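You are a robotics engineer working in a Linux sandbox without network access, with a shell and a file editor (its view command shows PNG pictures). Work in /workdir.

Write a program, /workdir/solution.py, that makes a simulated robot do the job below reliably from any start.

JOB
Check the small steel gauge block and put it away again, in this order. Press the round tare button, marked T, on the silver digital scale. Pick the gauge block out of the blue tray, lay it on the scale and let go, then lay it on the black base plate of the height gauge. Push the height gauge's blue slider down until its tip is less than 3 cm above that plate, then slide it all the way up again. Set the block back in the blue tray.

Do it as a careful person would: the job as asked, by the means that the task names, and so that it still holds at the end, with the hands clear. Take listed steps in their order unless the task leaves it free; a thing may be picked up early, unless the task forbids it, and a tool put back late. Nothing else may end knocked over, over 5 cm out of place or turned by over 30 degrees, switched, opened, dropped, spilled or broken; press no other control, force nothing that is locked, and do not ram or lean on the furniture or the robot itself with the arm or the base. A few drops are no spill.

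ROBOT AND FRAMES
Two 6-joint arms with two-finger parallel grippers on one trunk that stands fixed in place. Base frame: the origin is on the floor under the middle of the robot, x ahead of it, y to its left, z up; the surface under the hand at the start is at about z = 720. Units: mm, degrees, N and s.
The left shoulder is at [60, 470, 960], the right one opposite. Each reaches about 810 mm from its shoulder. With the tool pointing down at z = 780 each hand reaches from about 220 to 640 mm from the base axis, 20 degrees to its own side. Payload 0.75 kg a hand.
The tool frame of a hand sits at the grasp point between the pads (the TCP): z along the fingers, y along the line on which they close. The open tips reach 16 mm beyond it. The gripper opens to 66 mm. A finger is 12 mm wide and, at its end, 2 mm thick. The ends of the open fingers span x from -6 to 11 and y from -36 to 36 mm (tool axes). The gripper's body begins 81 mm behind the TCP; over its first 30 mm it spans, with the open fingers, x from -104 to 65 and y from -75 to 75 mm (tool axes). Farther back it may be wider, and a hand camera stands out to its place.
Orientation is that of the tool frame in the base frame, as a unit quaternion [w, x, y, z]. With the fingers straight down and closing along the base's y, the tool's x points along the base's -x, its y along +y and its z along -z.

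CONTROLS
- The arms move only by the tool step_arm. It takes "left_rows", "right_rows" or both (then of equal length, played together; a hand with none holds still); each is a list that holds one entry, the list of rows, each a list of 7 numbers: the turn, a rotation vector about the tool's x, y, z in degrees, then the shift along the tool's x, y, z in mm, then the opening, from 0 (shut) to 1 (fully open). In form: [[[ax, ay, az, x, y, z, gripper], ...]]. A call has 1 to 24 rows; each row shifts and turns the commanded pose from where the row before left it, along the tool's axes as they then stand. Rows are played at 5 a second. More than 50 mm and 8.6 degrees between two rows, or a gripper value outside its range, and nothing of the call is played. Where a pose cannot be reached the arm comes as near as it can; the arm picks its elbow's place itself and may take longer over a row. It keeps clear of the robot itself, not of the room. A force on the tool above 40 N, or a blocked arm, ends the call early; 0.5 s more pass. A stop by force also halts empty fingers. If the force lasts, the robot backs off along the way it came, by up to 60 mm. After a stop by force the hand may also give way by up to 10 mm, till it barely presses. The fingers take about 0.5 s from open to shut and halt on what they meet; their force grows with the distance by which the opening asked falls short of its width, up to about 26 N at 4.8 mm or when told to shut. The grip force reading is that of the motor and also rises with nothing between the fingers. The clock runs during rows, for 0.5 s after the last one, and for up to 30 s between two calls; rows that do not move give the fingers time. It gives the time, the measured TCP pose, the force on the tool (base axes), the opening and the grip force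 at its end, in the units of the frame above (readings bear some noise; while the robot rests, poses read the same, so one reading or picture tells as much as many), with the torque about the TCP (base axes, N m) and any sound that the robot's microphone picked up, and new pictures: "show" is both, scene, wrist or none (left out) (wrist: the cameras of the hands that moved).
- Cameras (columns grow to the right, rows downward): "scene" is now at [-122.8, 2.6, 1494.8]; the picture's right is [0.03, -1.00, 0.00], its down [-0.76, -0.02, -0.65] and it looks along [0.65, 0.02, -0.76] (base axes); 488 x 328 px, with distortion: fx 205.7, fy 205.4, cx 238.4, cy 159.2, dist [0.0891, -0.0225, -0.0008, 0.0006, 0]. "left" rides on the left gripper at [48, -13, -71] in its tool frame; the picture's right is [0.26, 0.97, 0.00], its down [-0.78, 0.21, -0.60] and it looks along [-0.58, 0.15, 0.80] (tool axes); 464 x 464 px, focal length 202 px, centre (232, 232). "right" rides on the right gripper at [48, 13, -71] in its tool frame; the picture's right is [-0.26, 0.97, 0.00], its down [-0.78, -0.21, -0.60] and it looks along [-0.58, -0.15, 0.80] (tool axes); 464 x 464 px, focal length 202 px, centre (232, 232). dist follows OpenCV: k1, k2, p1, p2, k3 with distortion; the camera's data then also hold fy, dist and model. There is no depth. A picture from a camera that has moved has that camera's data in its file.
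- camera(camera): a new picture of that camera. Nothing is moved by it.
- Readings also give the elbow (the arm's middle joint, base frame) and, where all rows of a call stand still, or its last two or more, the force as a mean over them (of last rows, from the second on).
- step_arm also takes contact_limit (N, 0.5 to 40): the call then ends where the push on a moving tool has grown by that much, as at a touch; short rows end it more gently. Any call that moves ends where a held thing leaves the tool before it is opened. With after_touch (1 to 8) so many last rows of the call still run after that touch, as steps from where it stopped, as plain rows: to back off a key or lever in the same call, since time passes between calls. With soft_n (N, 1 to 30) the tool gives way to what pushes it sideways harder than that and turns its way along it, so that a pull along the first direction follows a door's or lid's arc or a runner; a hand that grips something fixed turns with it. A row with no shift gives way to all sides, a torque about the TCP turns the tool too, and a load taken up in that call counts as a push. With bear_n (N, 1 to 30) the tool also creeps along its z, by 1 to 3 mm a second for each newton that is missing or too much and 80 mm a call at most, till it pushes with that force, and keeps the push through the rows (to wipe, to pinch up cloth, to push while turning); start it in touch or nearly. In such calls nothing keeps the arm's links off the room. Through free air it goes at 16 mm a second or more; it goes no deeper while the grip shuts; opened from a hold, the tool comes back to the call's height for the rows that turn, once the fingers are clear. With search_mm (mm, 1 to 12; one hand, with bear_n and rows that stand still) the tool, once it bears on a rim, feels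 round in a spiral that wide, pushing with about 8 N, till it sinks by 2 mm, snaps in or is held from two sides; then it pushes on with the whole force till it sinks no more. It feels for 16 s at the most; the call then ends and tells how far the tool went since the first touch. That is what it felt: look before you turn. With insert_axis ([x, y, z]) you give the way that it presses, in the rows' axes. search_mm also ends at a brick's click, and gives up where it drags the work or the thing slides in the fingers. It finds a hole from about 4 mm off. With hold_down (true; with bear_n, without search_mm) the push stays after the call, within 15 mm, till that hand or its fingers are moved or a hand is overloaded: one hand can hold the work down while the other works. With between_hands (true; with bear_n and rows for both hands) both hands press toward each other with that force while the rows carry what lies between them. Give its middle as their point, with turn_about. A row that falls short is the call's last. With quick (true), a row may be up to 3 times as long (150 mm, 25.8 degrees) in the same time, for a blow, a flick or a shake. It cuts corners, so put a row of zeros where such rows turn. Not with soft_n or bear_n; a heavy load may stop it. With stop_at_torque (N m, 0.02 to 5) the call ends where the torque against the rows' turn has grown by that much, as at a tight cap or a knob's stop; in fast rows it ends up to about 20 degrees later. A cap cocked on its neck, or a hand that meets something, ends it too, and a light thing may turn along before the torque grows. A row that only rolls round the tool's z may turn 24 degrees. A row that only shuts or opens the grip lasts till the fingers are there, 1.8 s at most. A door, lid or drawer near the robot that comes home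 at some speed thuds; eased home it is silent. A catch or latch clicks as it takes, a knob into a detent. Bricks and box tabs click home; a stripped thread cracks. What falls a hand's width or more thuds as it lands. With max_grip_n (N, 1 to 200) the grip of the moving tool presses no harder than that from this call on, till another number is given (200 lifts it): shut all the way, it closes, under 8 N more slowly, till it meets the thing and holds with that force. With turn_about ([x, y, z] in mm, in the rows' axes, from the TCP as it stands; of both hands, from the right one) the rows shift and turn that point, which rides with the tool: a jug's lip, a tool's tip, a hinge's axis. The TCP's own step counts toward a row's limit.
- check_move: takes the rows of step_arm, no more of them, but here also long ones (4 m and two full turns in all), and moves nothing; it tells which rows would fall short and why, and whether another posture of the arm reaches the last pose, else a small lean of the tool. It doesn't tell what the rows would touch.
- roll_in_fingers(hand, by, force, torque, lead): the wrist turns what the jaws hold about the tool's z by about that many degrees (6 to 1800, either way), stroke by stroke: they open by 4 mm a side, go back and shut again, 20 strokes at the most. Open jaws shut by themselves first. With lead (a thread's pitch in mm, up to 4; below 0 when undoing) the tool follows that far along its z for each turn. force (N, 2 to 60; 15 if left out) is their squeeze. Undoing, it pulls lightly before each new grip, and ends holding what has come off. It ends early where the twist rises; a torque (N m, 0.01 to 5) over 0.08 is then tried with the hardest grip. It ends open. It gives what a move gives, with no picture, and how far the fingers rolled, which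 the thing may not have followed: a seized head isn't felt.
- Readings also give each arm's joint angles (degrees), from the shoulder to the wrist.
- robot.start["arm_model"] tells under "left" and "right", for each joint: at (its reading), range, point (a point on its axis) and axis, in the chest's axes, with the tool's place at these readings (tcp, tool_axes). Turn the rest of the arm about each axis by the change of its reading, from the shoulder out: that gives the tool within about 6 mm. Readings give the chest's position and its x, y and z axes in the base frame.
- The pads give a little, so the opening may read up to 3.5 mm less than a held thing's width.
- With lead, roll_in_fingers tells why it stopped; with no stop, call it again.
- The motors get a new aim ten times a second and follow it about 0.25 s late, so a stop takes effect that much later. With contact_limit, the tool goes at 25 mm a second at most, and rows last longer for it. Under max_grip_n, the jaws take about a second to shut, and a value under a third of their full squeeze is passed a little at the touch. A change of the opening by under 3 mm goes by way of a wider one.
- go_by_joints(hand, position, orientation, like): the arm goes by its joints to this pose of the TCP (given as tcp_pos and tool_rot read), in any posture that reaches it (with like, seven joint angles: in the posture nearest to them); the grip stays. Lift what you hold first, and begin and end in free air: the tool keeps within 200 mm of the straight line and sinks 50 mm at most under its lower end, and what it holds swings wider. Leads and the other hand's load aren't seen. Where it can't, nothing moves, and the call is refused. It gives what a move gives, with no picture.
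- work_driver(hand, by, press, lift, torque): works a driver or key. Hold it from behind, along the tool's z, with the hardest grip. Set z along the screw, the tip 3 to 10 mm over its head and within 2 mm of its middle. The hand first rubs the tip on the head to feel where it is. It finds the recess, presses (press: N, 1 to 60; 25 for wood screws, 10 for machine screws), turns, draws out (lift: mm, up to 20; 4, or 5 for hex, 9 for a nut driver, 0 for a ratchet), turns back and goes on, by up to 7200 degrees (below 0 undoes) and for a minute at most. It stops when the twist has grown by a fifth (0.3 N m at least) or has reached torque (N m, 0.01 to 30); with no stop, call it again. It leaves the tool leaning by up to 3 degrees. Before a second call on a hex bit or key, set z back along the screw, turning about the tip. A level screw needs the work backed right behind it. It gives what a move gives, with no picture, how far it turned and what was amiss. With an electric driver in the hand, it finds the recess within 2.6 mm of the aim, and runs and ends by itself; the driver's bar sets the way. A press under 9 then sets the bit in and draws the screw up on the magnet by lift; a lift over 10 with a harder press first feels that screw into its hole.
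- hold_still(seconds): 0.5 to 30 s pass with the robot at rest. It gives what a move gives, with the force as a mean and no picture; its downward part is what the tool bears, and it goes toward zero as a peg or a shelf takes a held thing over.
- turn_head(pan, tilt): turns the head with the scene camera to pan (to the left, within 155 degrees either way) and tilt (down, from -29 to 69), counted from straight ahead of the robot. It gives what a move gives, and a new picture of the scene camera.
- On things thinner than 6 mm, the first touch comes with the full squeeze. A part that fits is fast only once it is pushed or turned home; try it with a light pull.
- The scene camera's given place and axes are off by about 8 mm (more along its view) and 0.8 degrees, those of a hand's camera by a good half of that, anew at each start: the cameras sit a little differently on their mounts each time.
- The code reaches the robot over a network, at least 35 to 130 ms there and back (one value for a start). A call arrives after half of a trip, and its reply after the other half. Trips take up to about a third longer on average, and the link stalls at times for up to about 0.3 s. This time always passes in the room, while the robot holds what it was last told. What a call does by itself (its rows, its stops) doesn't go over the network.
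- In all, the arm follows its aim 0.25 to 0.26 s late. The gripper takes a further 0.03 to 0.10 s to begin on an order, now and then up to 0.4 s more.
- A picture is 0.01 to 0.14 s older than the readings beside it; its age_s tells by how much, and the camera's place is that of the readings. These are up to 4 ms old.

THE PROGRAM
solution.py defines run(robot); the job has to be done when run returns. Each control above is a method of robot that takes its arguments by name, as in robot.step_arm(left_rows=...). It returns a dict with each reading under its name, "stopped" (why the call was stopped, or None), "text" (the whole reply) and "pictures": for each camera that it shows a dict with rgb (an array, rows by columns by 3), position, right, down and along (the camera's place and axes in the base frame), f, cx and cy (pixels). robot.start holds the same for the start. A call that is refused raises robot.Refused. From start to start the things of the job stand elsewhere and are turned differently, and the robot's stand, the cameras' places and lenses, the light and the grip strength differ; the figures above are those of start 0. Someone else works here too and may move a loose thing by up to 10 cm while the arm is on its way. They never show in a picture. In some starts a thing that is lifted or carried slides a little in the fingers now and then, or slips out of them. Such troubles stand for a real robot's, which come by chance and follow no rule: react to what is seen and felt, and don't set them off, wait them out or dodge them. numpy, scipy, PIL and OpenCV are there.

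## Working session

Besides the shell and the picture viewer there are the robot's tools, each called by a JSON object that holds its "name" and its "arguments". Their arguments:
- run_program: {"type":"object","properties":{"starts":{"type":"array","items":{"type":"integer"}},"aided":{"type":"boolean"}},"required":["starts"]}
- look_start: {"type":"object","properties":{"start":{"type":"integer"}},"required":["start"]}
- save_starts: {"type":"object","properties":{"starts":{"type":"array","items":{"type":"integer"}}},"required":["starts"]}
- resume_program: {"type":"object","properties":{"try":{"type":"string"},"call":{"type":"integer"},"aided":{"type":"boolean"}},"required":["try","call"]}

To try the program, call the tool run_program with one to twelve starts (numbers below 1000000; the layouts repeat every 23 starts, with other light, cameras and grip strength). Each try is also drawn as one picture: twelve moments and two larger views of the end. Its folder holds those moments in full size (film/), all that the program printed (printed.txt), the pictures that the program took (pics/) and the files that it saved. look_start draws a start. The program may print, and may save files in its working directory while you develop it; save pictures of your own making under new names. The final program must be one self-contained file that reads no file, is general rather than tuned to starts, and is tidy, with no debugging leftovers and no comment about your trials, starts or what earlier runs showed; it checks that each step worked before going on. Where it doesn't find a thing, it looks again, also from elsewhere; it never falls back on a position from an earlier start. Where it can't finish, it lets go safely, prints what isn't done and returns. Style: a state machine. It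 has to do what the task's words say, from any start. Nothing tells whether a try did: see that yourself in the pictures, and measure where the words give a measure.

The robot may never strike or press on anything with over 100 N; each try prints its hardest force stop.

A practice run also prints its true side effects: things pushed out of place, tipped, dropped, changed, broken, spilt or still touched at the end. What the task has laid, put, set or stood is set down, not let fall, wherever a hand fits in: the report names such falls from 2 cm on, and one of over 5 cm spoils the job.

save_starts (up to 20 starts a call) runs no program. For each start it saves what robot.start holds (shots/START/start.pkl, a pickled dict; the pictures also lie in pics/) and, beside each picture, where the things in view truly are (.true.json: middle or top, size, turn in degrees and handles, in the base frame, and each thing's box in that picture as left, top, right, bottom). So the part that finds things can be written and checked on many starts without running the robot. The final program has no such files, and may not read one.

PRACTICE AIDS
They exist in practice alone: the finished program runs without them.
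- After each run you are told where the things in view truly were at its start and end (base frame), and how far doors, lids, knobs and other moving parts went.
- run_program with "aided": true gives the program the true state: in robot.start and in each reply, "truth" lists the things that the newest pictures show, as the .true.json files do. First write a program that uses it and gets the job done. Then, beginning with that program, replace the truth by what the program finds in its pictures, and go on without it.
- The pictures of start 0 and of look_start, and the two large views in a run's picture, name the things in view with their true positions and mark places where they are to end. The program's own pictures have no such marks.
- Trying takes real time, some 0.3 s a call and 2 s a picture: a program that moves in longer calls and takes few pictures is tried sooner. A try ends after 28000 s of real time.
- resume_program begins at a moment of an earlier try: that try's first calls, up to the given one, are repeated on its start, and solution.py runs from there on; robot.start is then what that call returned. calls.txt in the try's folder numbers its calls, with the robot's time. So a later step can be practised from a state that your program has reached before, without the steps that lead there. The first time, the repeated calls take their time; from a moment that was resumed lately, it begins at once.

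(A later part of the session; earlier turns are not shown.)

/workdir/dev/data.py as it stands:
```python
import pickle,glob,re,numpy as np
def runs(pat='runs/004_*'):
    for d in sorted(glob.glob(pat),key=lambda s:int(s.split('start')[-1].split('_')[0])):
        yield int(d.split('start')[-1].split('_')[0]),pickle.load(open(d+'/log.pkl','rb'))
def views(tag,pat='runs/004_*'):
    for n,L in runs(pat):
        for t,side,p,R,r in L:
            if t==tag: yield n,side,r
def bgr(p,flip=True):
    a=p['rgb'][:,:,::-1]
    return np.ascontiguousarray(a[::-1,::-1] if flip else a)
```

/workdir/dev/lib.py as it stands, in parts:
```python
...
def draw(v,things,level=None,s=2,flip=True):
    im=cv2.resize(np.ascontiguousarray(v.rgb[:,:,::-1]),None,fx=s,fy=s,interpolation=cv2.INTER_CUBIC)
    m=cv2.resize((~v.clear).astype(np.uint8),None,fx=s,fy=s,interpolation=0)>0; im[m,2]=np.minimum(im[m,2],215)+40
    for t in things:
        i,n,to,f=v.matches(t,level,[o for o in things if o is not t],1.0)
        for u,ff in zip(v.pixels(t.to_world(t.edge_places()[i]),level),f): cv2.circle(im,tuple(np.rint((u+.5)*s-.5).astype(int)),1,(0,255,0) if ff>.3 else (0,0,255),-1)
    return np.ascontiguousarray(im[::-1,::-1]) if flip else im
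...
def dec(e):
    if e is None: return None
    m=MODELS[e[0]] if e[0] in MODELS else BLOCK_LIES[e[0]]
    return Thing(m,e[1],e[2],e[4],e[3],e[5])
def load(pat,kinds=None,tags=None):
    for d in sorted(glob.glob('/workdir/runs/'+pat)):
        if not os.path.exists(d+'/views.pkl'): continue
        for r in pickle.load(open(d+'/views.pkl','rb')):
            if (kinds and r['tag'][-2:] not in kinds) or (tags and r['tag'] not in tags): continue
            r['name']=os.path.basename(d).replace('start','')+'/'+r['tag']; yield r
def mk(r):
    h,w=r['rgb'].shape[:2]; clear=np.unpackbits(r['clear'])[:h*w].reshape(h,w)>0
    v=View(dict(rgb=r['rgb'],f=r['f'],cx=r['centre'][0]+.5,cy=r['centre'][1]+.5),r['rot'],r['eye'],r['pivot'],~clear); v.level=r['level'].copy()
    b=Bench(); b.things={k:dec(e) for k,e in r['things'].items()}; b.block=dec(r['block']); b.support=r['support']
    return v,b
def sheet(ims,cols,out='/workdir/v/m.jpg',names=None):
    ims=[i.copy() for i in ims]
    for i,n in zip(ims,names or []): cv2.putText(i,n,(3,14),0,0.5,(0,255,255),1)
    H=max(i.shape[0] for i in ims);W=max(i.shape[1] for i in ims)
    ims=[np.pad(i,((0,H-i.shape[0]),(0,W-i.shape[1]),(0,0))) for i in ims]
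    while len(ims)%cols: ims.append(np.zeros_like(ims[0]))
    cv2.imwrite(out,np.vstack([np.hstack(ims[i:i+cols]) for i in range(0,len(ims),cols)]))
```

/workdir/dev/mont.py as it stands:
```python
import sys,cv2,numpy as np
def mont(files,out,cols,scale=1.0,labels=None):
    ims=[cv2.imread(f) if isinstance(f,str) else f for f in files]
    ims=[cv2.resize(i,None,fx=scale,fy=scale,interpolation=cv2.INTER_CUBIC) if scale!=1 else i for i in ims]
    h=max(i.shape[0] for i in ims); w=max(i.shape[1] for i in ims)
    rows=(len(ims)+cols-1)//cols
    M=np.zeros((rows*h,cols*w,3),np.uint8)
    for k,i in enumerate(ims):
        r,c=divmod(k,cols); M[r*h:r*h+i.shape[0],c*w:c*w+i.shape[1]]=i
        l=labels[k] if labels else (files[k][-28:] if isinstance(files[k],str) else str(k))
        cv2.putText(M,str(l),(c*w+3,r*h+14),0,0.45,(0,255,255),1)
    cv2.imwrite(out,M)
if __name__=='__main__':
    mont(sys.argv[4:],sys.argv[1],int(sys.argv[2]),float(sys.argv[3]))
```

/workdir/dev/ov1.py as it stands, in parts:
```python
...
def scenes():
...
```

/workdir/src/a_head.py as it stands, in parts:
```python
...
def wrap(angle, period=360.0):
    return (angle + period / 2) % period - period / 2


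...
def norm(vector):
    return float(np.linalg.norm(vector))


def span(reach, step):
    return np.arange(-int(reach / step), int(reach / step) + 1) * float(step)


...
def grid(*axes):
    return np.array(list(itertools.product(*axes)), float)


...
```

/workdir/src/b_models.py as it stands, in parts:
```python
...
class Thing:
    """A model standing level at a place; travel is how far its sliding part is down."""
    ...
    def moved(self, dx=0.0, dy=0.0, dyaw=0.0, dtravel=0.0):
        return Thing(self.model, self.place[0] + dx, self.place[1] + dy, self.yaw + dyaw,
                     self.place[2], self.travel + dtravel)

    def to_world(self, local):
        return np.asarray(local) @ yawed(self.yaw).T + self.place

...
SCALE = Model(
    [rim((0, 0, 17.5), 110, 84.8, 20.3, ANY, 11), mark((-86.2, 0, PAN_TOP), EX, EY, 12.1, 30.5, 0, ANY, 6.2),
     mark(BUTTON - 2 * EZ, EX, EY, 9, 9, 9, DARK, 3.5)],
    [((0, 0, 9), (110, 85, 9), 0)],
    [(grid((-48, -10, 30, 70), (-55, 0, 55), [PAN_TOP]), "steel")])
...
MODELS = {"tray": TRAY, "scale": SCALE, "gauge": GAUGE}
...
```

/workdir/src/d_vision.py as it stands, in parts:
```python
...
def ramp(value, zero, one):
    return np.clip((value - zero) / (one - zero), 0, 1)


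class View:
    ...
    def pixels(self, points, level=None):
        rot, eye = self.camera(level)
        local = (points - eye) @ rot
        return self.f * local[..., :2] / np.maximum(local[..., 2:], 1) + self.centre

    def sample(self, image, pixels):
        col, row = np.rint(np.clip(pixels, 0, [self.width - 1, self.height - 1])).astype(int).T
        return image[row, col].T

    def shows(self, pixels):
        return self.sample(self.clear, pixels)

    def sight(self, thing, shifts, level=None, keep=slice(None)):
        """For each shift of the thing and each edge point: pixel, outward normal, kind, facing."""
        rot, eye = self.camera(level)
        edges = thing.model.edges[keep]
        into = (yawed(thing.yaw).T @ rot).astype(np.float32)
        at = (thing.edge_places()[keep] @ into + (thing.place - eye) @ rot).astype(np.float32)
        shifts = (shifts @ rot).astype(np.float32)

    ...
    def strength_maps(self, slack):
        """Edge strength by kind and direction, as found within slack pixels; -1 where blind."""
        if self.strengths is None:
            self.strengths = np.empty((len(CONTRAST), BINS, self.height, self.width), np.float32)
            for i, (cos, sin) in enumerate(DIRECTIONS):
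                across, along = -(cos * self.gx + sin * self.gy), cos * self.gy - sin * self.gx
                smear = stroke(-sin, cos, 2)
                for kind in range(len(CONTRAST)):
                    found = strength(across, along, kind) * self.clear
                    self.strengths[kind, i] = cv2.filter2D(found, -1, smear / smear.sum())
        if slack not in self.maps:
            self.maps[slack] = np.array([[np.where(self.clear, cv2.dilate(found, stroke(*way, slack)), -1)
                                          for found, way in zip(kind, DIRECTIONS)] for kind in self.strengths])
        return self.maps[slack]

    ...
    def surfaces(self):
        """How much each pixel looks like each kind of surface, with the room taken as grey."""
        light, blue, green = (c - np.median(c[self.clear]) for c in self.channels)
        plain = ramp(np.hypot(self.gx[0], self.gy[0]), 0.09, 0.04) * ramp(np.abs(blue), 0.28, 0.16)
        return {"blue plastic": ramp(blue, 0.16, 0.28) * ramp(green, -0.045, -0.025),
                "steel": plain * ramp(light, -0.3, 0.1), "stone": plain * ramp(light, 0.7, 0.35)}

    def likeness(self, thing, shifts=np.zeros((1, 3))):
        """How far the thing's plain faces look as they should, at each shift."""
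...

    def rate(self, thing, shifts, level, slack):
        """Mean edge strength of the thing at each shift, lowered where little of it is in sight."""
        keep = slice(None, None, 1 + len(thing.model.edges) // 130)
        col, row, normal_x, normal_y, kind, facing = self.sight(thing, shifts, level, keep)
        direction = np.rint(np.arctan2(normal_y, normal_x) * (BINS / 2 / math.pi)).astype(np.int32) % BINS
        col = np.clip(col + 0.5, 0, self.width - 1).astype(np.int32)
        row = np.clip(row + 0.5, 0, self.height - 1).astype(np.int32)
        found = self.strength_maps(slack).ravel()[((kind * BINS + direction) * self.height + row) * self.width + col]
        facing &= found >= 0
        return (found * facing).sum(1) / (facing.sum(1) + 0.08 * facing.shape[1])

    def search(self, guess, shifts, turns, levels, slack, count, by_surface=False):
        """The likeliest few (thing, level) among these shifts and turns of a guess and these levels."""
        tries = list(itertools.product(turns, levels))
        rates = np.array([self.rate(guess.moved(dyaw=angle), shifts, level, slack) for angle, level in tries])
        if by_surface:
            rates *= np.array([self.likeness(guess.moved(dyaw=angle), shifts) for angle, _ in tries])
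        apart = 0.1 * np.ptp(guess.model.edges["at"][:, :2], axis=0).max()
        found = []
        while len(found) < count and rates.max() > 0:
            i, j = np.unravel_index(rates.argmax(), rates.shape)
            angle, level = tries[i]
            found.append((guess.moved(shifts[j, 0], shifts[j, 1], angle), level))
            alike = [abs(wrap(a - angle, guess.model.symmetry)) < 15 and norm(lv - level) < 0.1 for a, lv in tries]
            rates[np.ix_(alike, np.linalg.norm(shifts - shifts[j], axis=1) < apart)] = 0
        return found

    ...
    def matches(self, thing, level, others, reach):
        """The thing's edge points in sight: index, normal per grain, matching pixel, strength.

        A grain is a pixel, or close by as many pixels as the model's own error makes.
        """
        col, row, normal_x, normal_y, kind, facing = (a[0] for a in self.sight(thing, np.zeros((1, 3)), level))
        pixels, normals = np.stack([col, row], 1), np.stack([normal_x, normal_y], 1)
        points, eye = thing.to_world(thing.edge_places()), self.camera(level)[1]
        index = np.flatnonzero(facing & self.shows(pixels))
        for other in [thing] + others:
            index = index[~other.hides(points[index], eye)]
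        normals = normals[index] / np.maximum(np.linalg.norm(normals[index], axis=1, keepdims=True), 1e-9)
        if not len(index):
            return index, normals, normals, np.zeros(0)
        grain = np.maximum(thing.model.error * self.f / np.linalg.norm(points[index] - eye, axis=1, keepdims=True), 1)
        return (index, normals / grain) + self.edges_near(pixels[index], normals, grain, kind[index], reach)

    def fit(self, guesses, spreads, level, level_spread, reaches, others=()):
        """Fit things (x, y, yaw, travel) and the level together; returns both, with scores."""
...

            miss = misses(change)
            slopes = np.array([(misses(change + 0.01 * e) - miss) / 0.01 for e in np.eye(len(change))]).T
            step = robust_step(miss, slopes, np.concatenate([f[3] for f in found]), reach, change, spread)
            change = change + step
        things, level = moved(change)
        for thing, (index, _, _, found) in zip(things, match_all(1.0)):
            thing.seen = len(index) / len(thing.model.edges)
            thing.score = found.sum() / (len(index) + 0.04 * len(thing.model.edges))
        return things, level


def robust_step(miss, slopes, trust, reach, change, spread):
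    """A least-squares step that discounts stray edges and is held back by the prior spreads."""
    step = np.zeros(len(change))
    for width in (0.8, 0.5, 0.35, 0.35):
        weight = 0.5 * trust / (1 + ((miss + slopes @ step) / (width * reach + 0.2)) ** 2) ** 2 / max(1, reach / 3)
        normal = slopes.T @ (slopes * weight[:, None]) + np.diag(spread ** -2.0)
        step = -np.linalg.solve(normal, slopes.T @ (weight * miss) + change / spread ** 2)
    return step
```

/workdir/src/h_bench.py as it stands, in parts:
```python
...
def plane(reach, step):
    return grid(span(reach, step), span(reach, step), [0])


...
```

View /workdir/start0/pics/000_scene.png

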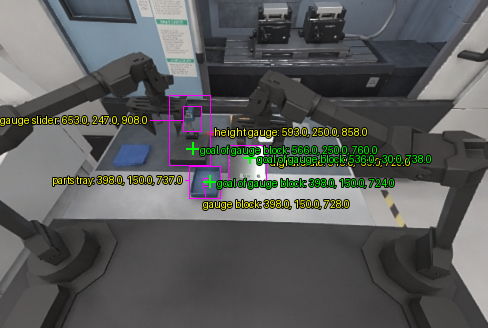

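```bash
cd /workdir; export OMP_NUM_THREADS=1; python dev/ov2.py 2>&1 | tail -70; cat > dev/t4.py <<'E'
from lib import *
ims=[];N=[]
for r in load('013_*',['ov']):
    if r['args'][0]!='scale' or r['call']>12: continue
    v,b=mk(r); ims.append(draw(v,[dec(r['result'])] if r['result'] else [],flip=False)[60:520,60:916]); N.append(r['name'])
print(N)
sheet(ims[:8],2,names=N)
E
python dev/t4.py
```

```text
tray old good [0.51 0.51 0.55 0.56 0.56] bad [0.38 0.38 0.4  0.43] margin [0.28 0.3  0.3  0.33]
tray share good [0.36 0.37 0.51 0.51 0.55] bad [0.2  0.2  0.21 0.22] margin [0.27 0.27 0.38 0.38]
tray bal good [0.53 0.53 0.57 0.57 0.58] bad [0.22 0.23 0.23 0.23] margin [0.45 0.45 0.49 0.49]
tray bal*sh good [0.36 0.36 0.53 0.53 0.57] bad [0.11 0.11 0.12 0.12] margin [0.31 0.32 0.46 0.46]
tray bal*sh^.5 good [0.47 0.48 0.53 0.53 0.57] bad [0.16 0.16 0.16 0.16] margin [0.39 0.4  0.46 0.46]
tray bal*sh*l^.5 good [0.36 0.36 0.53 0.53 0.57] bad [0.11 0.12 0.13 0.14] margin [0.31 0.32 0.44 0.46]
scale old good [0. 0. 0. 0. 0.] bad [0.5  0.51 0.52 0.57] margin [-0.34 -0.34 -0.33 -0.31]
scale share good [0. 0. 0. 0. 0.] bad [0.45 0.45 0.48 0.5 ] margin [-0.33 -0.33 -0.33 -0.28]
scale bal good [0. 0. 0. 0. 0.] bad [0.44 0.45 0.45 0.45] margin [-0.31 -0.28 -0.28 -0.24]
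scale bal*sh good [0. 0. 0. 0. 0.] bad [0.39 0.4  0.4  0.45] margin [-0.31 -0.28 -0.28 -0.24]
scale bal*sh^.5 good [0. 0. 0. 0. 0.] bad [0.39 0.4  0.4  0.45] margin [-0.31 -0.28 -0.28 -0.24]
scale bal*sh*l^.5 good [0. 0. 0. 0. 0.] bad [0.4  0.41 0.41 0.47] margin [-0.34 -0.34 -0.33 -0.27]
gauge old good [0.46 0.46 0.47 0.47 0.47] bad [0.34 0.35 0.35 0.36] margin [0.15 0.15 0.16 0.17]
gauge share good [0.46 0.46 0.47 0.47 0.47] bad [0.34 0.35 0.35 0.36] margin [0.15 0.15 0.16 0.17]
gauge bal good [0.43 0.43 0.43 0.44 0.44] bad [0.34 0.34 0.34 0.35] margin [0.11 0.14 0.16 0.16]
gauge bal*sh good [0.43 0.43 0.43 0.44 0.44] bad [0.34 0.34 0.34 0.35] margin [0.11 0.14 0.16 0.16]
gauge bal*sh^.5 good [0.43 0.43 0.43 0.44 0.44] bad [0.34 0.34 0.34 0.35] margin [0.11 0.14 0.16 0.16]
gauge bal*sh*l^.5 good [0.43 0.43 0.43 0.44 0.44] bad [0.34 0.34 0.34 0.35] margin [0.11 0.14 0.15 0.16]
006_0/01ov [(0, 17, 0, 0.54, 1.0)]
006_10/01ov [(0, 5, 0, 0.66, 1.0), (1, 7, 180, 0.49, 1.0), (3, 11, -10, 0.32, 1.0), (10, 5, -180, 0.47, 0.97)]
006_5/01ov []
006_5/04ov []
006_5/05ov [(4, 6, -1, 0.47, 0.92)]
013_0/01ov [(0, 16, 0, 0.56, 1.0)]
013_14/01ov [(3, 17, 0, 0.45, 1.0)]
013_2/01ov [(0, 13, -1, 0.54, 1.0), (4, 28, 0, 0.33, 0.91), (5, 13, 180, 0.36, 0.91)]
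013_20/01ov [(0, 12, 0, 0.54, 1.0)]
013_5/01ov []
013_5/04ov []
013_5/05ov [(4, 5, -1, 0.48, 0.92)]
013_7/01ov [(0, 5, 1, 0.48, 1.0), (1, 7, -179, 0.43, 1.0)]
4_1 [(0, 13, 0, 0.55, 1.0), (1, 13, 180, 0.45, 1.0), (11, 20, 0, 0.33, 0.92)]
4_10 [(0, 5, 0, 0.66, 1.0), (1, 8, 180, 0.49, 1.0), (3, 12, -5, 0.38, 1.0), (11, 5, -180, 0.49, 1.0)]
4_14 [(1, 17, 0, 0.44, 1.0)]
4_2 [(0, 13, 0, 0.54, 1.0), (4, 27, 0, 0.31, 0.88), (5, 13, -180, 0.36, 0.92)]
4_20 [(0, 12, 0, 0.54, 1.0)]
4_3 [(0, 7, 0, 0.55, 1.0), (5, 7, -180, 0.39, 0.96)]
4_31 [(0, 15, -1, 0.57, 1.0), (1, 16, 180, 0.48, 1.0), (10, 43, 180, 0.31, 1.0)]
4_36 [(0, 16, -1, 0.59, 1.0), (8, 37, 0, 0.31, 0.94)]
4_39 [(0, 13, 0, 0.54, 0.99), (4, 11, 180, 0.39, 1.0)]
4_5 []
4_6 [(0, 12, 1, 0.5, 1.0), (1, 42, 0, 0.32, 0.84), (10, 8, -179, 0.41, 1.0)]
4_7 [(1, 5, 1, 0.48, 1.0), (2, 7, -179, 0.44, 1.0)]
['013_0/02ov', '013_14/02ov', '013_2/02ov', '013_20/02ov', '013_5/02ov', '013_5/04ov', '013_5/05ov', '013_7/02ov']
```

View /workdir/v/m.jpg

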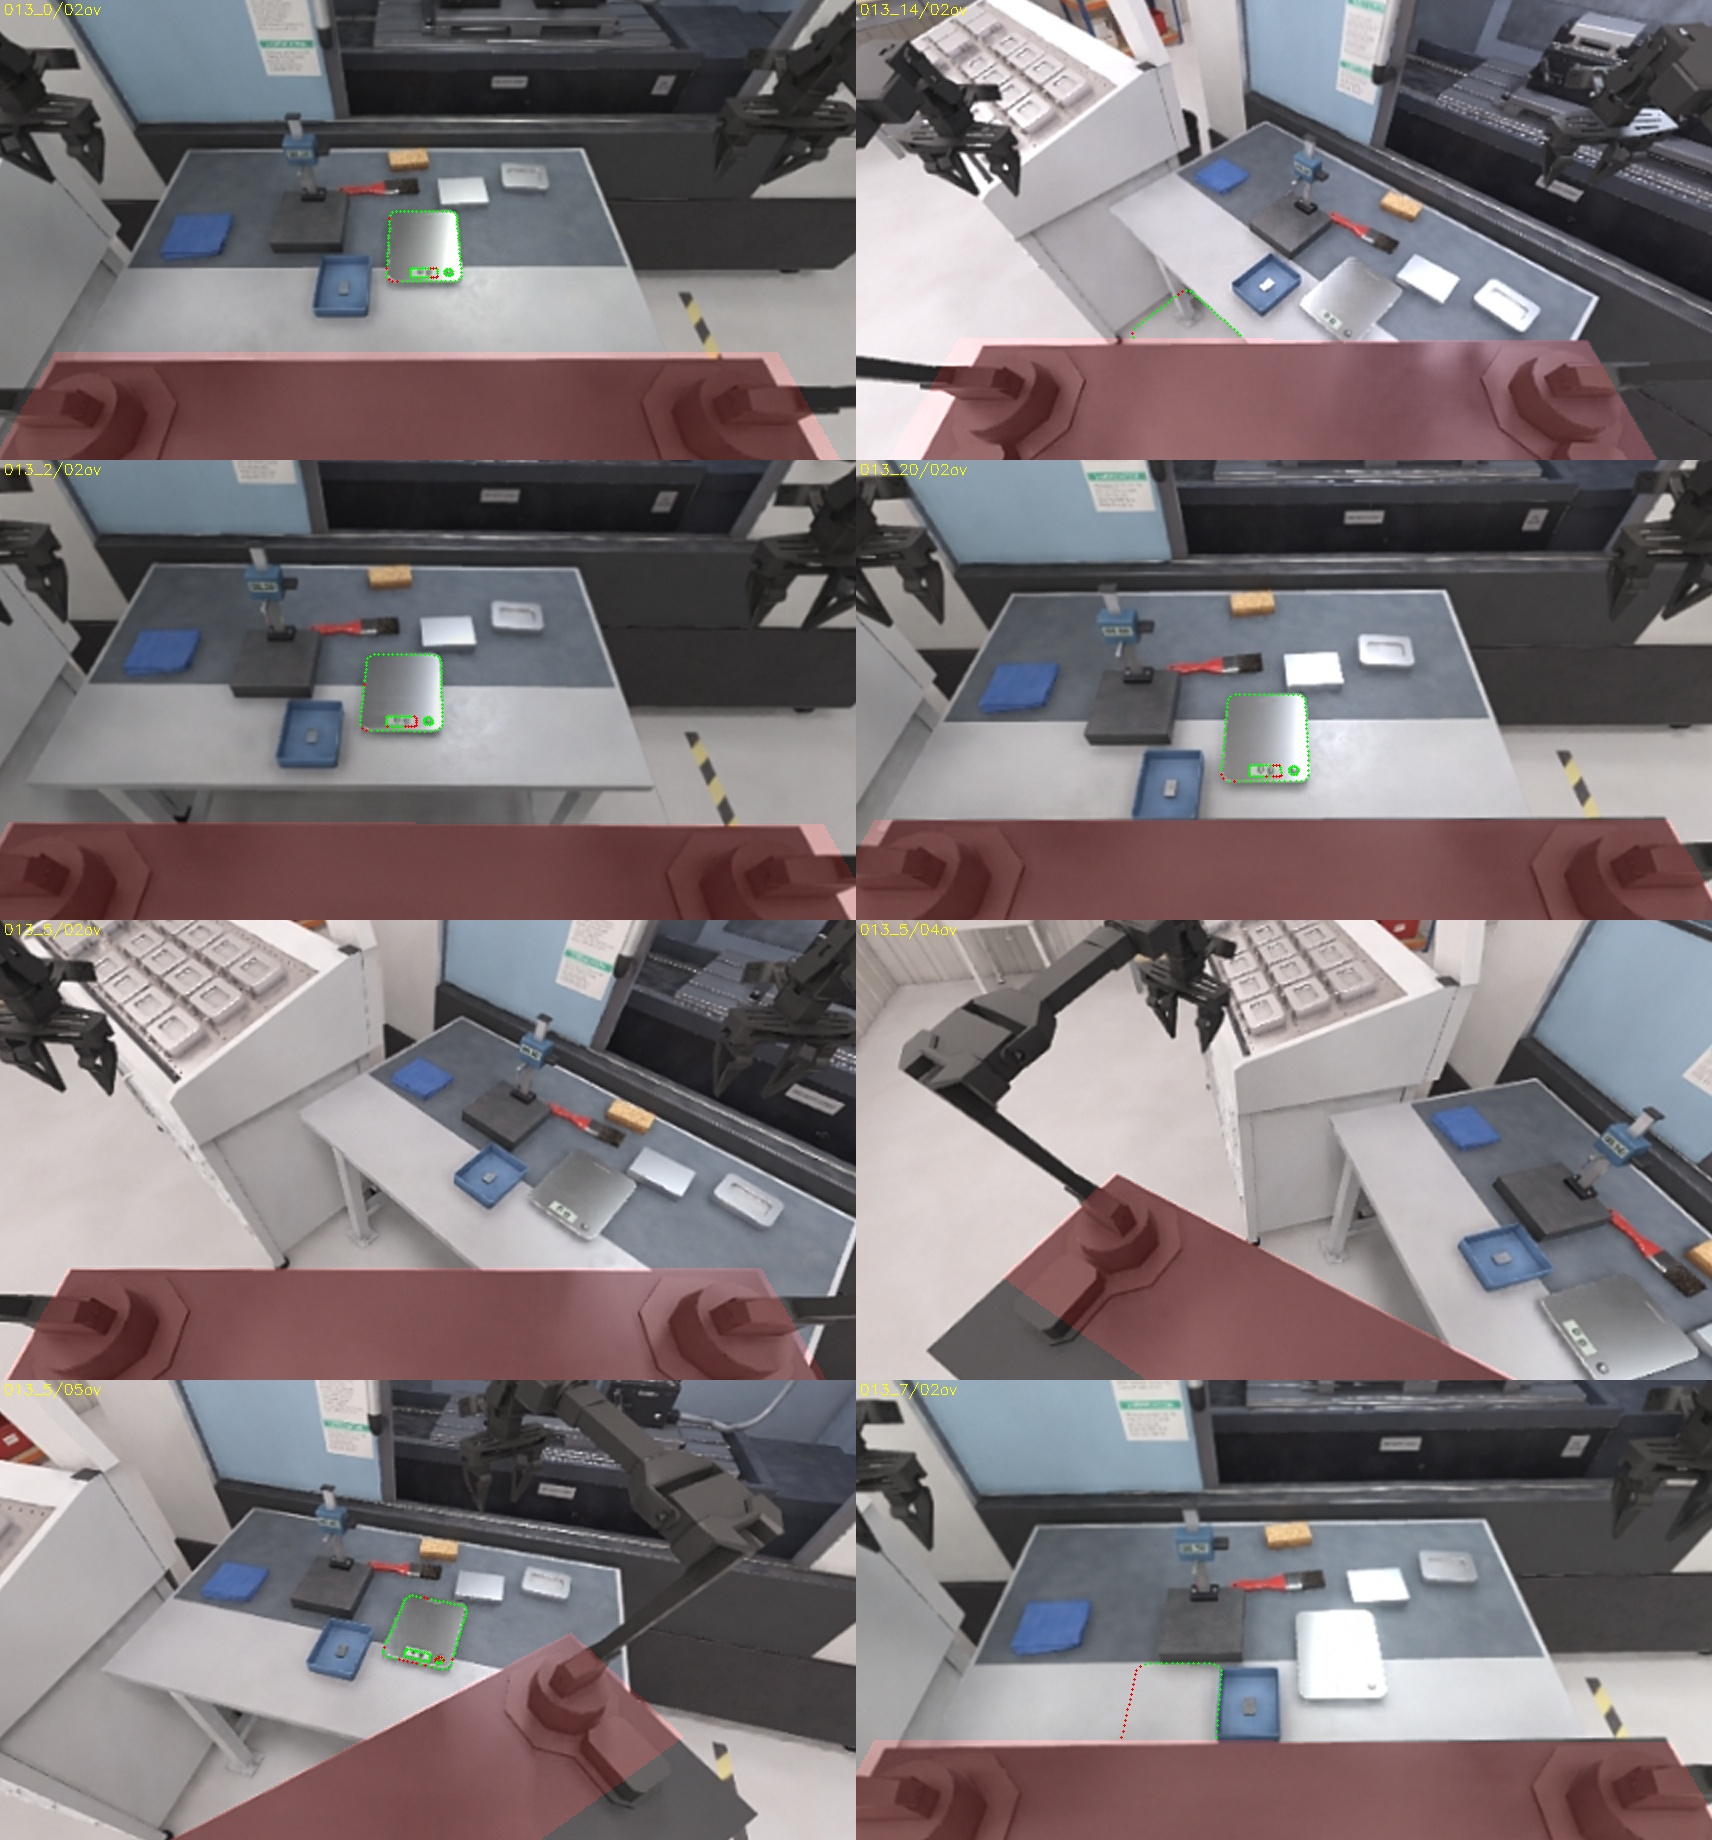

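```bash
cd /workdir; export OMP_NUM_THREADS=1; cat > dev/t5.py <<'E'
from ov1 import *
sys.argv=sys.argv[:1]
for name,v,T in scenes():
    t=T['scale']
    best=max(((v.rate(t.moved(dyaw=a),plane(21,7),v.level,2).max(),a) for a in (-5,0,5)))
    r5=[round(float(v.rate(t.moved(dyaw=a),plane(28,14),v.level,2).max()),2) for a in (-5,0,5)]
    (f,),lv=v.fit([t],[(20,20,10,0)],v.level,(.5,.5,8),(6,4,3,2,1.5,1))
    px=v.pixels(f.to_world(SCALE.faces[0][0]),lv)
    L=[v.sample(c-np.median(c[v.clear]),px) for c in v.channels]
    print(name,r5,round(f.score,2),round(float(v.likeness(f)[0]),2),'light',L[0].min().round(2),L[0].max().round(2),'blue',L[1].min().round(2),L[1].max().round(2))
E
python dev/t5.py
```

```text
4_1 [0.53, 0.55, 0.49] 0.55 1.0 light 0.81 0.89 blue -0.05 0.07
4_2 [0.49, 0.53, 0.52] 0.54 1.0 light 0.11 0.78 blue 0.01 0.07
4_3 [0.49, 0.51, 0.49] 0.55 1.0 light 0.3 0.98 blue -0.1 0.13
4_5 [0.47, 0.46, 0.43] 0.52 0.83 light -0.11 0.29 blue 0.02 0.06
4_6 [0.51, 0.51, 0.51] 0.51 1.0 light 0.22 0.47 blue 0.03 0.11
4_7 [0.46, 0.48, 0.47] 0.48 1.0 light 0.73 0.8 blue -0.02 0.04
4_10 [0.57, 0.61, 0.61] 0.66 1.0 light 0.66 0.78 blue -0.04 0.05
4_14 [0.43, 0.44, 0.43] 0.46 1.0 light 0.3 0.71 blue 0.02 0.06
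4_20 [0.49, 0.48, 0.48] 0.55 1.0 light 0.22 0.84 blue -0.01 0.05
4_31 [0.55, 0.56, 0.53] 0.57 1.0 light 0.68 1.0 blue -0.03 0.07
4_36 [0.52, 0.53, 0.51] 0.59 1.0 light 0.26 0.56 blue 0.01 0.08
4_39 [0.53, 0.54, 0.52] 0.58 0.99 light 0.07 0.56 blue -0.0 0.04
006_0/01ov [0.51, 0.53, 0.52] 0.55 0.99 light 0.2 1.02 blue -0.01 0.01
006_10/01ov [0.57, 0.61, 0.61] 0.66 1.0 light 0.67 0.78 blue -0.04 0.05
006_5/01ov [0.45, 0.46, 0.44] 0.5 0.83 light -0.12 0.32 blue 0.02 0.06
006_5/04ov [0.49, 0.52, 0.46] 0.59 0.45 light -0.35 0.13 blue 0.04 0.09
006_5/05ov [0.46, 0.46, 0.46] 0.51 0.93 light -0.02 0.21 blue 0.02 0.05
013_0/01ov [0.51, 0.52, 0.52] 0.57 0.99 light 0.2 1.02 blue -0.0 0.01
013_14/01ov [0.44, 0.44, 0.42] 0.47 1.0 light 0.3 0.71 blue 0.02 0.06
013_2/01ov [0.49, 0.53, 0.51] 0.54 1.0 light 0.11 0.78 blue 0.01 0.06
013_20/01ov [0.46, 0.47, 0.47] 0.54 1.0 light 0.21 0.83 blue -0.02 0.05
013_5/01ov [0.46, 0.46, 0.43] 0.52 0.83 light -0.1 0.28 blue 0.02 0.06
013_5/04ov [0.49, 0.52, 0.46] 0.59 0.44 light -0.37 0.13 blue 0.04 0.08
013_5/05ov [0.47, 0.47, 0.46] 0.51 0.92 light -0.02 0.21 blue 0.02 0.05
013_7/01ov [0.45, 0.48, 0.47] 0.48 1.0 light 0.75 0.8 blue -0.02 0.03
```

```bash
cd /workdir; export OMP_NUM_THREADS=1; cat > dev/t6.py <<'E'
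from lib import *
ims=[];N=[]
for r in load('0*',['fb','tr']):
    if r['support']!='scale' or r['block'] is None: continue
    if r['tag'][-2:]=='tr' and r['args'][0][0] in MODELS: continue
    v,b=mk(r)
    key=(r['name'].split('/')[0],r['call'])
    if N and key==last: continue
    last=key
    c=np.rint(v.pixels(b.block.place)).astype(int)
    im=np.pad(v.rgb[:,:,::-1],((200,200),(200,200),(0,0)))[c[1]+200-70:c[1]+200+70,c[0]+200-70:c[0]+200+70][::-1,::-1]
    if im.shape[:2]!=(140,140): continue
    ims.append(cv2.resize(im,None,fx=2,fy=2,interpolation=cv2.INTER_CUBIC)); N.append(r['name'])
print(len(N))
sheet(ims[:30],6,names=N)
E
python dev/t6.py
```

```text
52
```

View /workdir/v/m.jpg

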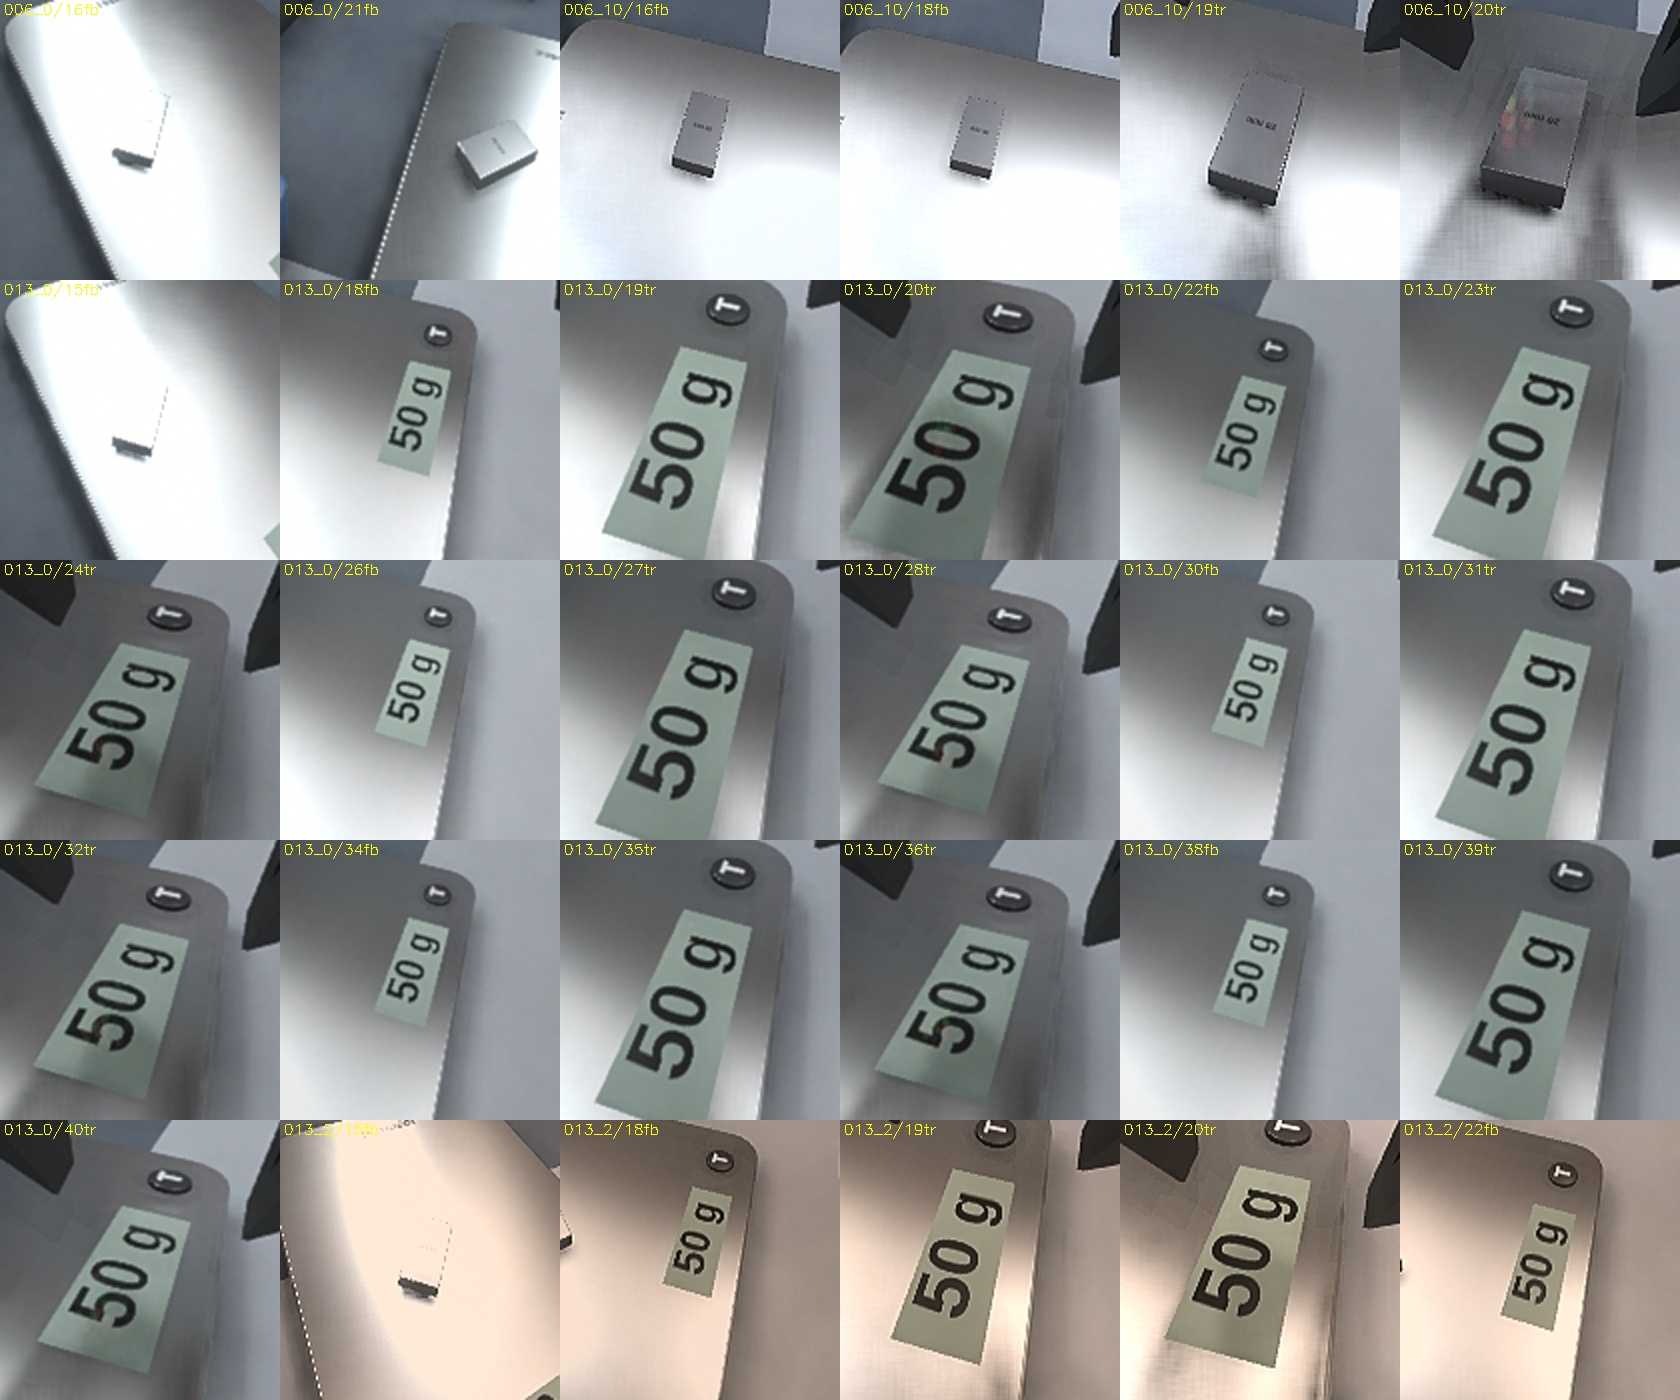

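```bash
cd /workdir; export OMP_NUM_THREADS=1; cp -r src /tmp/src_old; python - <<'E'
import re
def sub(f,a,b):
    s=open(f).read(); assert s.count(a)==1,(f,a,s.count(a)); open(f,'w').write(s.replace(a,b))
f='src/d_vision.py'
sub(f,'''    def shows(self, pixels):
        return self.sample(self.clear, pixels)
''','''    def shows(self, pixels):
        return self.sample(self.clear, pixels)

    @functools.cached_property
    def telling(self):
        """The pixels that can tell of an edge: in sight, and not washed out by glare."""
        light = self.channels[0]
        glare = light > max(np.percentile(light, 99.5) - 0.035, math.log(215))
        return self.clear & (cv2.erode(glare.astype(np.uint8), np.ones((5, 5))) == 0)
''')
sub(f,"np.where(self.clear, cv2.dilate(found","np.where(self.telling, cv2.dilate(found")
sub(f,'''    def rate(self, thing, shifts, level, slack):
        """Mean edge strength of the thing at each shift, lowered where little of it is in sight."""''',
'''    def rate(self, thing, shifts, level, slack, doubt=0.0):
        """Mean edge strength of the thing at each shift; doubt is how much an unseen edge counts against it."""''')
sub(f,'''        facing &= found >= 0
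        return (found * facing).sum(1) / (facing.sum(1) + 0.08 * facing.shape[1])
''','''        seen = facing & (found >= 0)
        return (found * seen).sum(1) / ((1 - doubt) * seen.sum(1) + doubt * facing.sum(1) + 0.08 * seen.shape[1])
''')
sub(f,'''    def search(self, guess, shifts, turns, levels, slack, count, by_surface=False):
        """The likeliest few (thing, level) among these shifts and turns of a guess and these levels."""
        tries = list(itertools.product(turns, levels))
        rates = np.array([self.rate(guess.moved(dyaw=angle), shifts, level, slack) for angle, level in tries])
        if by_surface:
''','''    def search(self, guess, shifts, turns, levels, slack, count, wary=False):
        """The likeliest few (thing, level) among these shifts and turns of a guess and these levels.

        A wary search also wants the thing well in sight, and its plain faces looking right.
        """
        tries = list(itertools.product(turns, levels))
        rates = np.array([self.rate(guess.moved(dyaw=angle), shifts, level, slack, 0.6 * wary) for angle, level in tries])
        if wary:
''')
sub(f,"index = np.flatnonzero(facing & self.shows(pixels))","index = np.flatnonzero(facing & self.sample(self.telling, pixels))")
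sub(f,'''            thing.score = found.sum() / (len(index) + 0.04 * len(thing.model.edges))
        return things, level
''','''            thing.score = found.sum() / (len(index) + 0.04 * len(thing.model.edges))
        return things, level

    def proof(self, thing, level, others=()):
        """A stricter score, for wide searches: each side of the thing must show, and its faces look right."""
        index, _, _, found = self.matches(thing, level, list(others), 1.0)
        out = thing.model.edges["out"][index]
        sides = np.rint(np.arctan2(out[:, 1], out[:, 0]) / (math.pi / 2)).astype(int) % 4
        counts = np.bincount(sides, minlength=4)
        weights = np.minimum(counts, 10) + 1e-6
        mean = np.exp(np.average(np.log(np.bincount(sides, found, 4) / np.maximum(counts, 1) + 0.05), weights=weights))
        share = len(index) / max(self.sight(thing, np.zeros((1, 3)), level)[-1].sum(), 1)
        return (mean - 0.05) * math.sqrt(share) * self.likeness(thing)[0]
''')
sub(f,'"steel": plain * ramp(light, -0.3, 0.1)','"steel": plain * ramp(light, -0.55, -0.1)')
E
cat > dev/ov3.py <<'E'
from ov1 import *
part=int(sys.argv[1]); out=[]
for i,(name,v,T) in enumerate(scenes()):
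    if i%2!=part: continue
    line=name; t0=time.time()
    for k,m in MODELS.items():
        sh=grid(np.arange(170,900,14),span(800,14),[0])
        c=v.search(Thing(m,0,0,0),sh,np.arange(0,m.symmetry,7.5),[np.zeros(3)],2,24,True)
        G=[];B=[];Fl=[]
        for rank,(g,l) in enumerate(c):
            (f,),lv=v.fit([g],[(20,20,10,0)],l,(.5,.5,8),(4,3,2,1.5,1))
            p=round(float(v.proof(f,lv)),2); d=norm(f.place-T[k].place); dy=abs(wrap(f.yaw-T[k].yaw,m.symmetry))
            (G if d<35 and dy<10 else B if d>45 else Fl if dy>30 else []).append((p,-rank))
        line+=f' | {k} G{max(G,default=None)} B{max(B,default=(0,))[0]} F{max(Fl,default=(0,))[0]}'
    print(line,round(time.time()-t0,1),flush=True)
E
(python dev/ov3.py 0 '01*' > /tmp/o0 &  python dev/ov3.py 1 '01*' > /tmp/o1; wait); cat /tmp/o0 /tmp/o1
```

```text
4_1 | tray G(0.7, 0) B0.17 F0.14 | scale G(0.61, 0) B0.48 F0.52 | gauge G(0.48, 0) B0.21 F0.22 13.0
4_3 | tray G(0.72, 0) B0 F0.18 | scale G(0.57, 0) B0.38 F0.4 | gauge G(0.44, 0) B0.24 F0 13.2
4_6 | tray G(0.66, 0) B0.08 F0.15 | scale G(0.52, 0) B0.37 F0 | gauge G(0.44, 0) B0.32 F0.24 13.5
4_10 | tray G(0.52, -1) B0.15 F0.12 | scale G(0.7, 0) B0.36 F0.59 | gauge G(0.51, 0) B0.26 F0.23 13.0
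4_20 | tray G(0.71, 0) B0.13 F0.13 | scale G(0.56, 0) B0.39 F0 | gauge G(0.46, 0) B0.18 F0.21 10.8
4_36 | tray G(0.73, 0) B0 F0.19 | scale G(0.62, 0) B0.42 F0 | gauge G(0.47, -10) B0.31 F0.25 13.0
013_0/01ov | tray G(0.66, -3) B0.12 F0.17 | scale G(0.58, 0) B0.39 F0 | gauge G(0.47, -3) B0.32 F0 11.9
013_2/01ov | tray G(0.65, -10) B0 F0.16 | scale G(0.56, 0) B0.33 F0.37 | gauge G(0.46, 0) B0.22 F0.21 11.7
013_5/01ov | tray G(0.6, 0) B0 F0.18 | scale G(0.53, -11) B0.4 F0 | gauge G(0.53, 0) B0.37 F0 10.4
013_5/05ov | tray G(0.63, 0) B0 F0.23 | scale G(0.54, -13) B0.36 F0 | gauge G(0.52, 0) B0.35 F0 10.4
4_2 | tray G(0.66, -11) B0 F0.14 | scale G(0.56, 0) B0.33 F0.37 | gauge G(0.45, -10) B0.31 F0 12.2
4_5 | tray G(0.59, 0) B0 F0.23 | scale G(0.54, -6) B0.39 F0 | gauge G(0.53, -13) B0.36 F0 13.3
4_7 | tray G(0.66, 0) B0.12 F0.14 | scale G(0.55, 0) B0.37 F0.49 | gauge G(0.45, 0) B0.22 F0 13.0
4_14 | tray G(0.75, 0) B0 F0.24 | scale G(0.46, -9) B0.41 F0 | gauge G(0.48, -13) B0.24 F0.22 12.6
4_31 | tray G(0.75, -2) B0.1 F0.14 | scale G(0.61, 0) B0.47 F0.52 | gauge G(0.51, -3) B0.29 F0 12.4
4_39 | tray G(0.7, -5) B0 F0.25 | scale G(0.58, 0) B0.4 F0.42 | gauge G(0.48, 0) B0.22 F0 10.8
013_14/01ov | tray G(0.75, 0) B0 F0.19 | scale G(0.48, -7) B0.41 F0 | gauge G(0.47, 0) B0.24 F0.23 10.1
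013_20/01ov | tray G(0.71, -2) B0.17 F0.15 | scale G(0.56, 0) B0.35 F0.37 | gauge G(0.46, -7) B0.21 F0 10.9
013_5/04ov | tray G(0.56, -1) B0 F0.15 | scale G(0.49, 0) B0.24 F0 | gauge G(0.52, 0) B0.33 F0 10.9
013_7/01ov | tray G(0.66, -7) B0.12 F0.15 | scale G(0.55, 0) B0.37 F0.49 | gauge G(0.44, 0) B0.21 F0 9.5
```

```bash
cd /workdir; export OMP_NUM_THREADS=1; cat > dev/t7.py <<'E'
from ov1 import *
ims=[];N=[]
sys.argv=['',0,'01*']
for i,(name,v,T) in enumerate(scenes()):
    if name not in('4_1','4_14','4_5','4_31','4_36','4_20'): continue
    m=SCALE;k='scale'
    sh=grid(np.arange(170,900,14),span(800,14),[0])
    c=v.search(Thing(m,0,0,0),sh,np.arange(0,m.symmetry,7.5),[np.zeros(3)],2,24,True)
    F=[]
    for g,l in c:
        (f,),lv=v.fit([g],[(20,20,10,0)],l,(.5,.5,8),(4,3,2,1.5,1))
        if norm(f.place-T[k].place)>45: F.append((v.proof(f,lv),f))
    F.sort(key=lambda x:-x[0])
    print(name,[(round(float(p),2),f.place[:2].round().tolist(),round(f.yaw)) for p,f in F[:4]])
    ims.append(draw(v,[F[0][1]],flip=False)[60:460,160:816]); N.append(name)
sheet(ims,2,names=N)
E
python dev/t7.py
```

```text
4_1 [(0.48, [518.0, 198.0], 180), (0.42, [319.0, -648.0], 270), (0.39, [511.0, 198.0], 0), (0.39, [504.0, 197.0], 0)]
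4_5 [(0.39, [821.0, -423.0], 106), (0.36, [786.0, -462.0], 108), (0.35, [767.0, -462.0], 108), (0.35, [824.0, -389.0], 286)]
4_14 [(0.41, [600.0, -40.0], 316), (0.4, [604.0, -38.0], 314), (0.4, [610.0, -49.0], 135), (0.39, [606.0, -49.0], 135)]
4_20 [(0.39, [506.0, 298.0], 185), (0.34, [321.0, -493.0], 90), (0.32, [508.0, 116.0], 177), (0.31, [813.0, -381.0], 171)]
4_31 [(0.47, [788.0, -431.0], 179), (0.45, [557.0, 168.0], 180), (0.42, [772.0, -427.0], 179), (0.39, [763.0, -422.0], 0)]
4_36 [(0.42, [701.0, 63.0], 185), (0.37, [548.0, 438.0], 180), (0.35, [551.0, 314.0], 183), (0.33, [536.0, 438.0], 0)]
```

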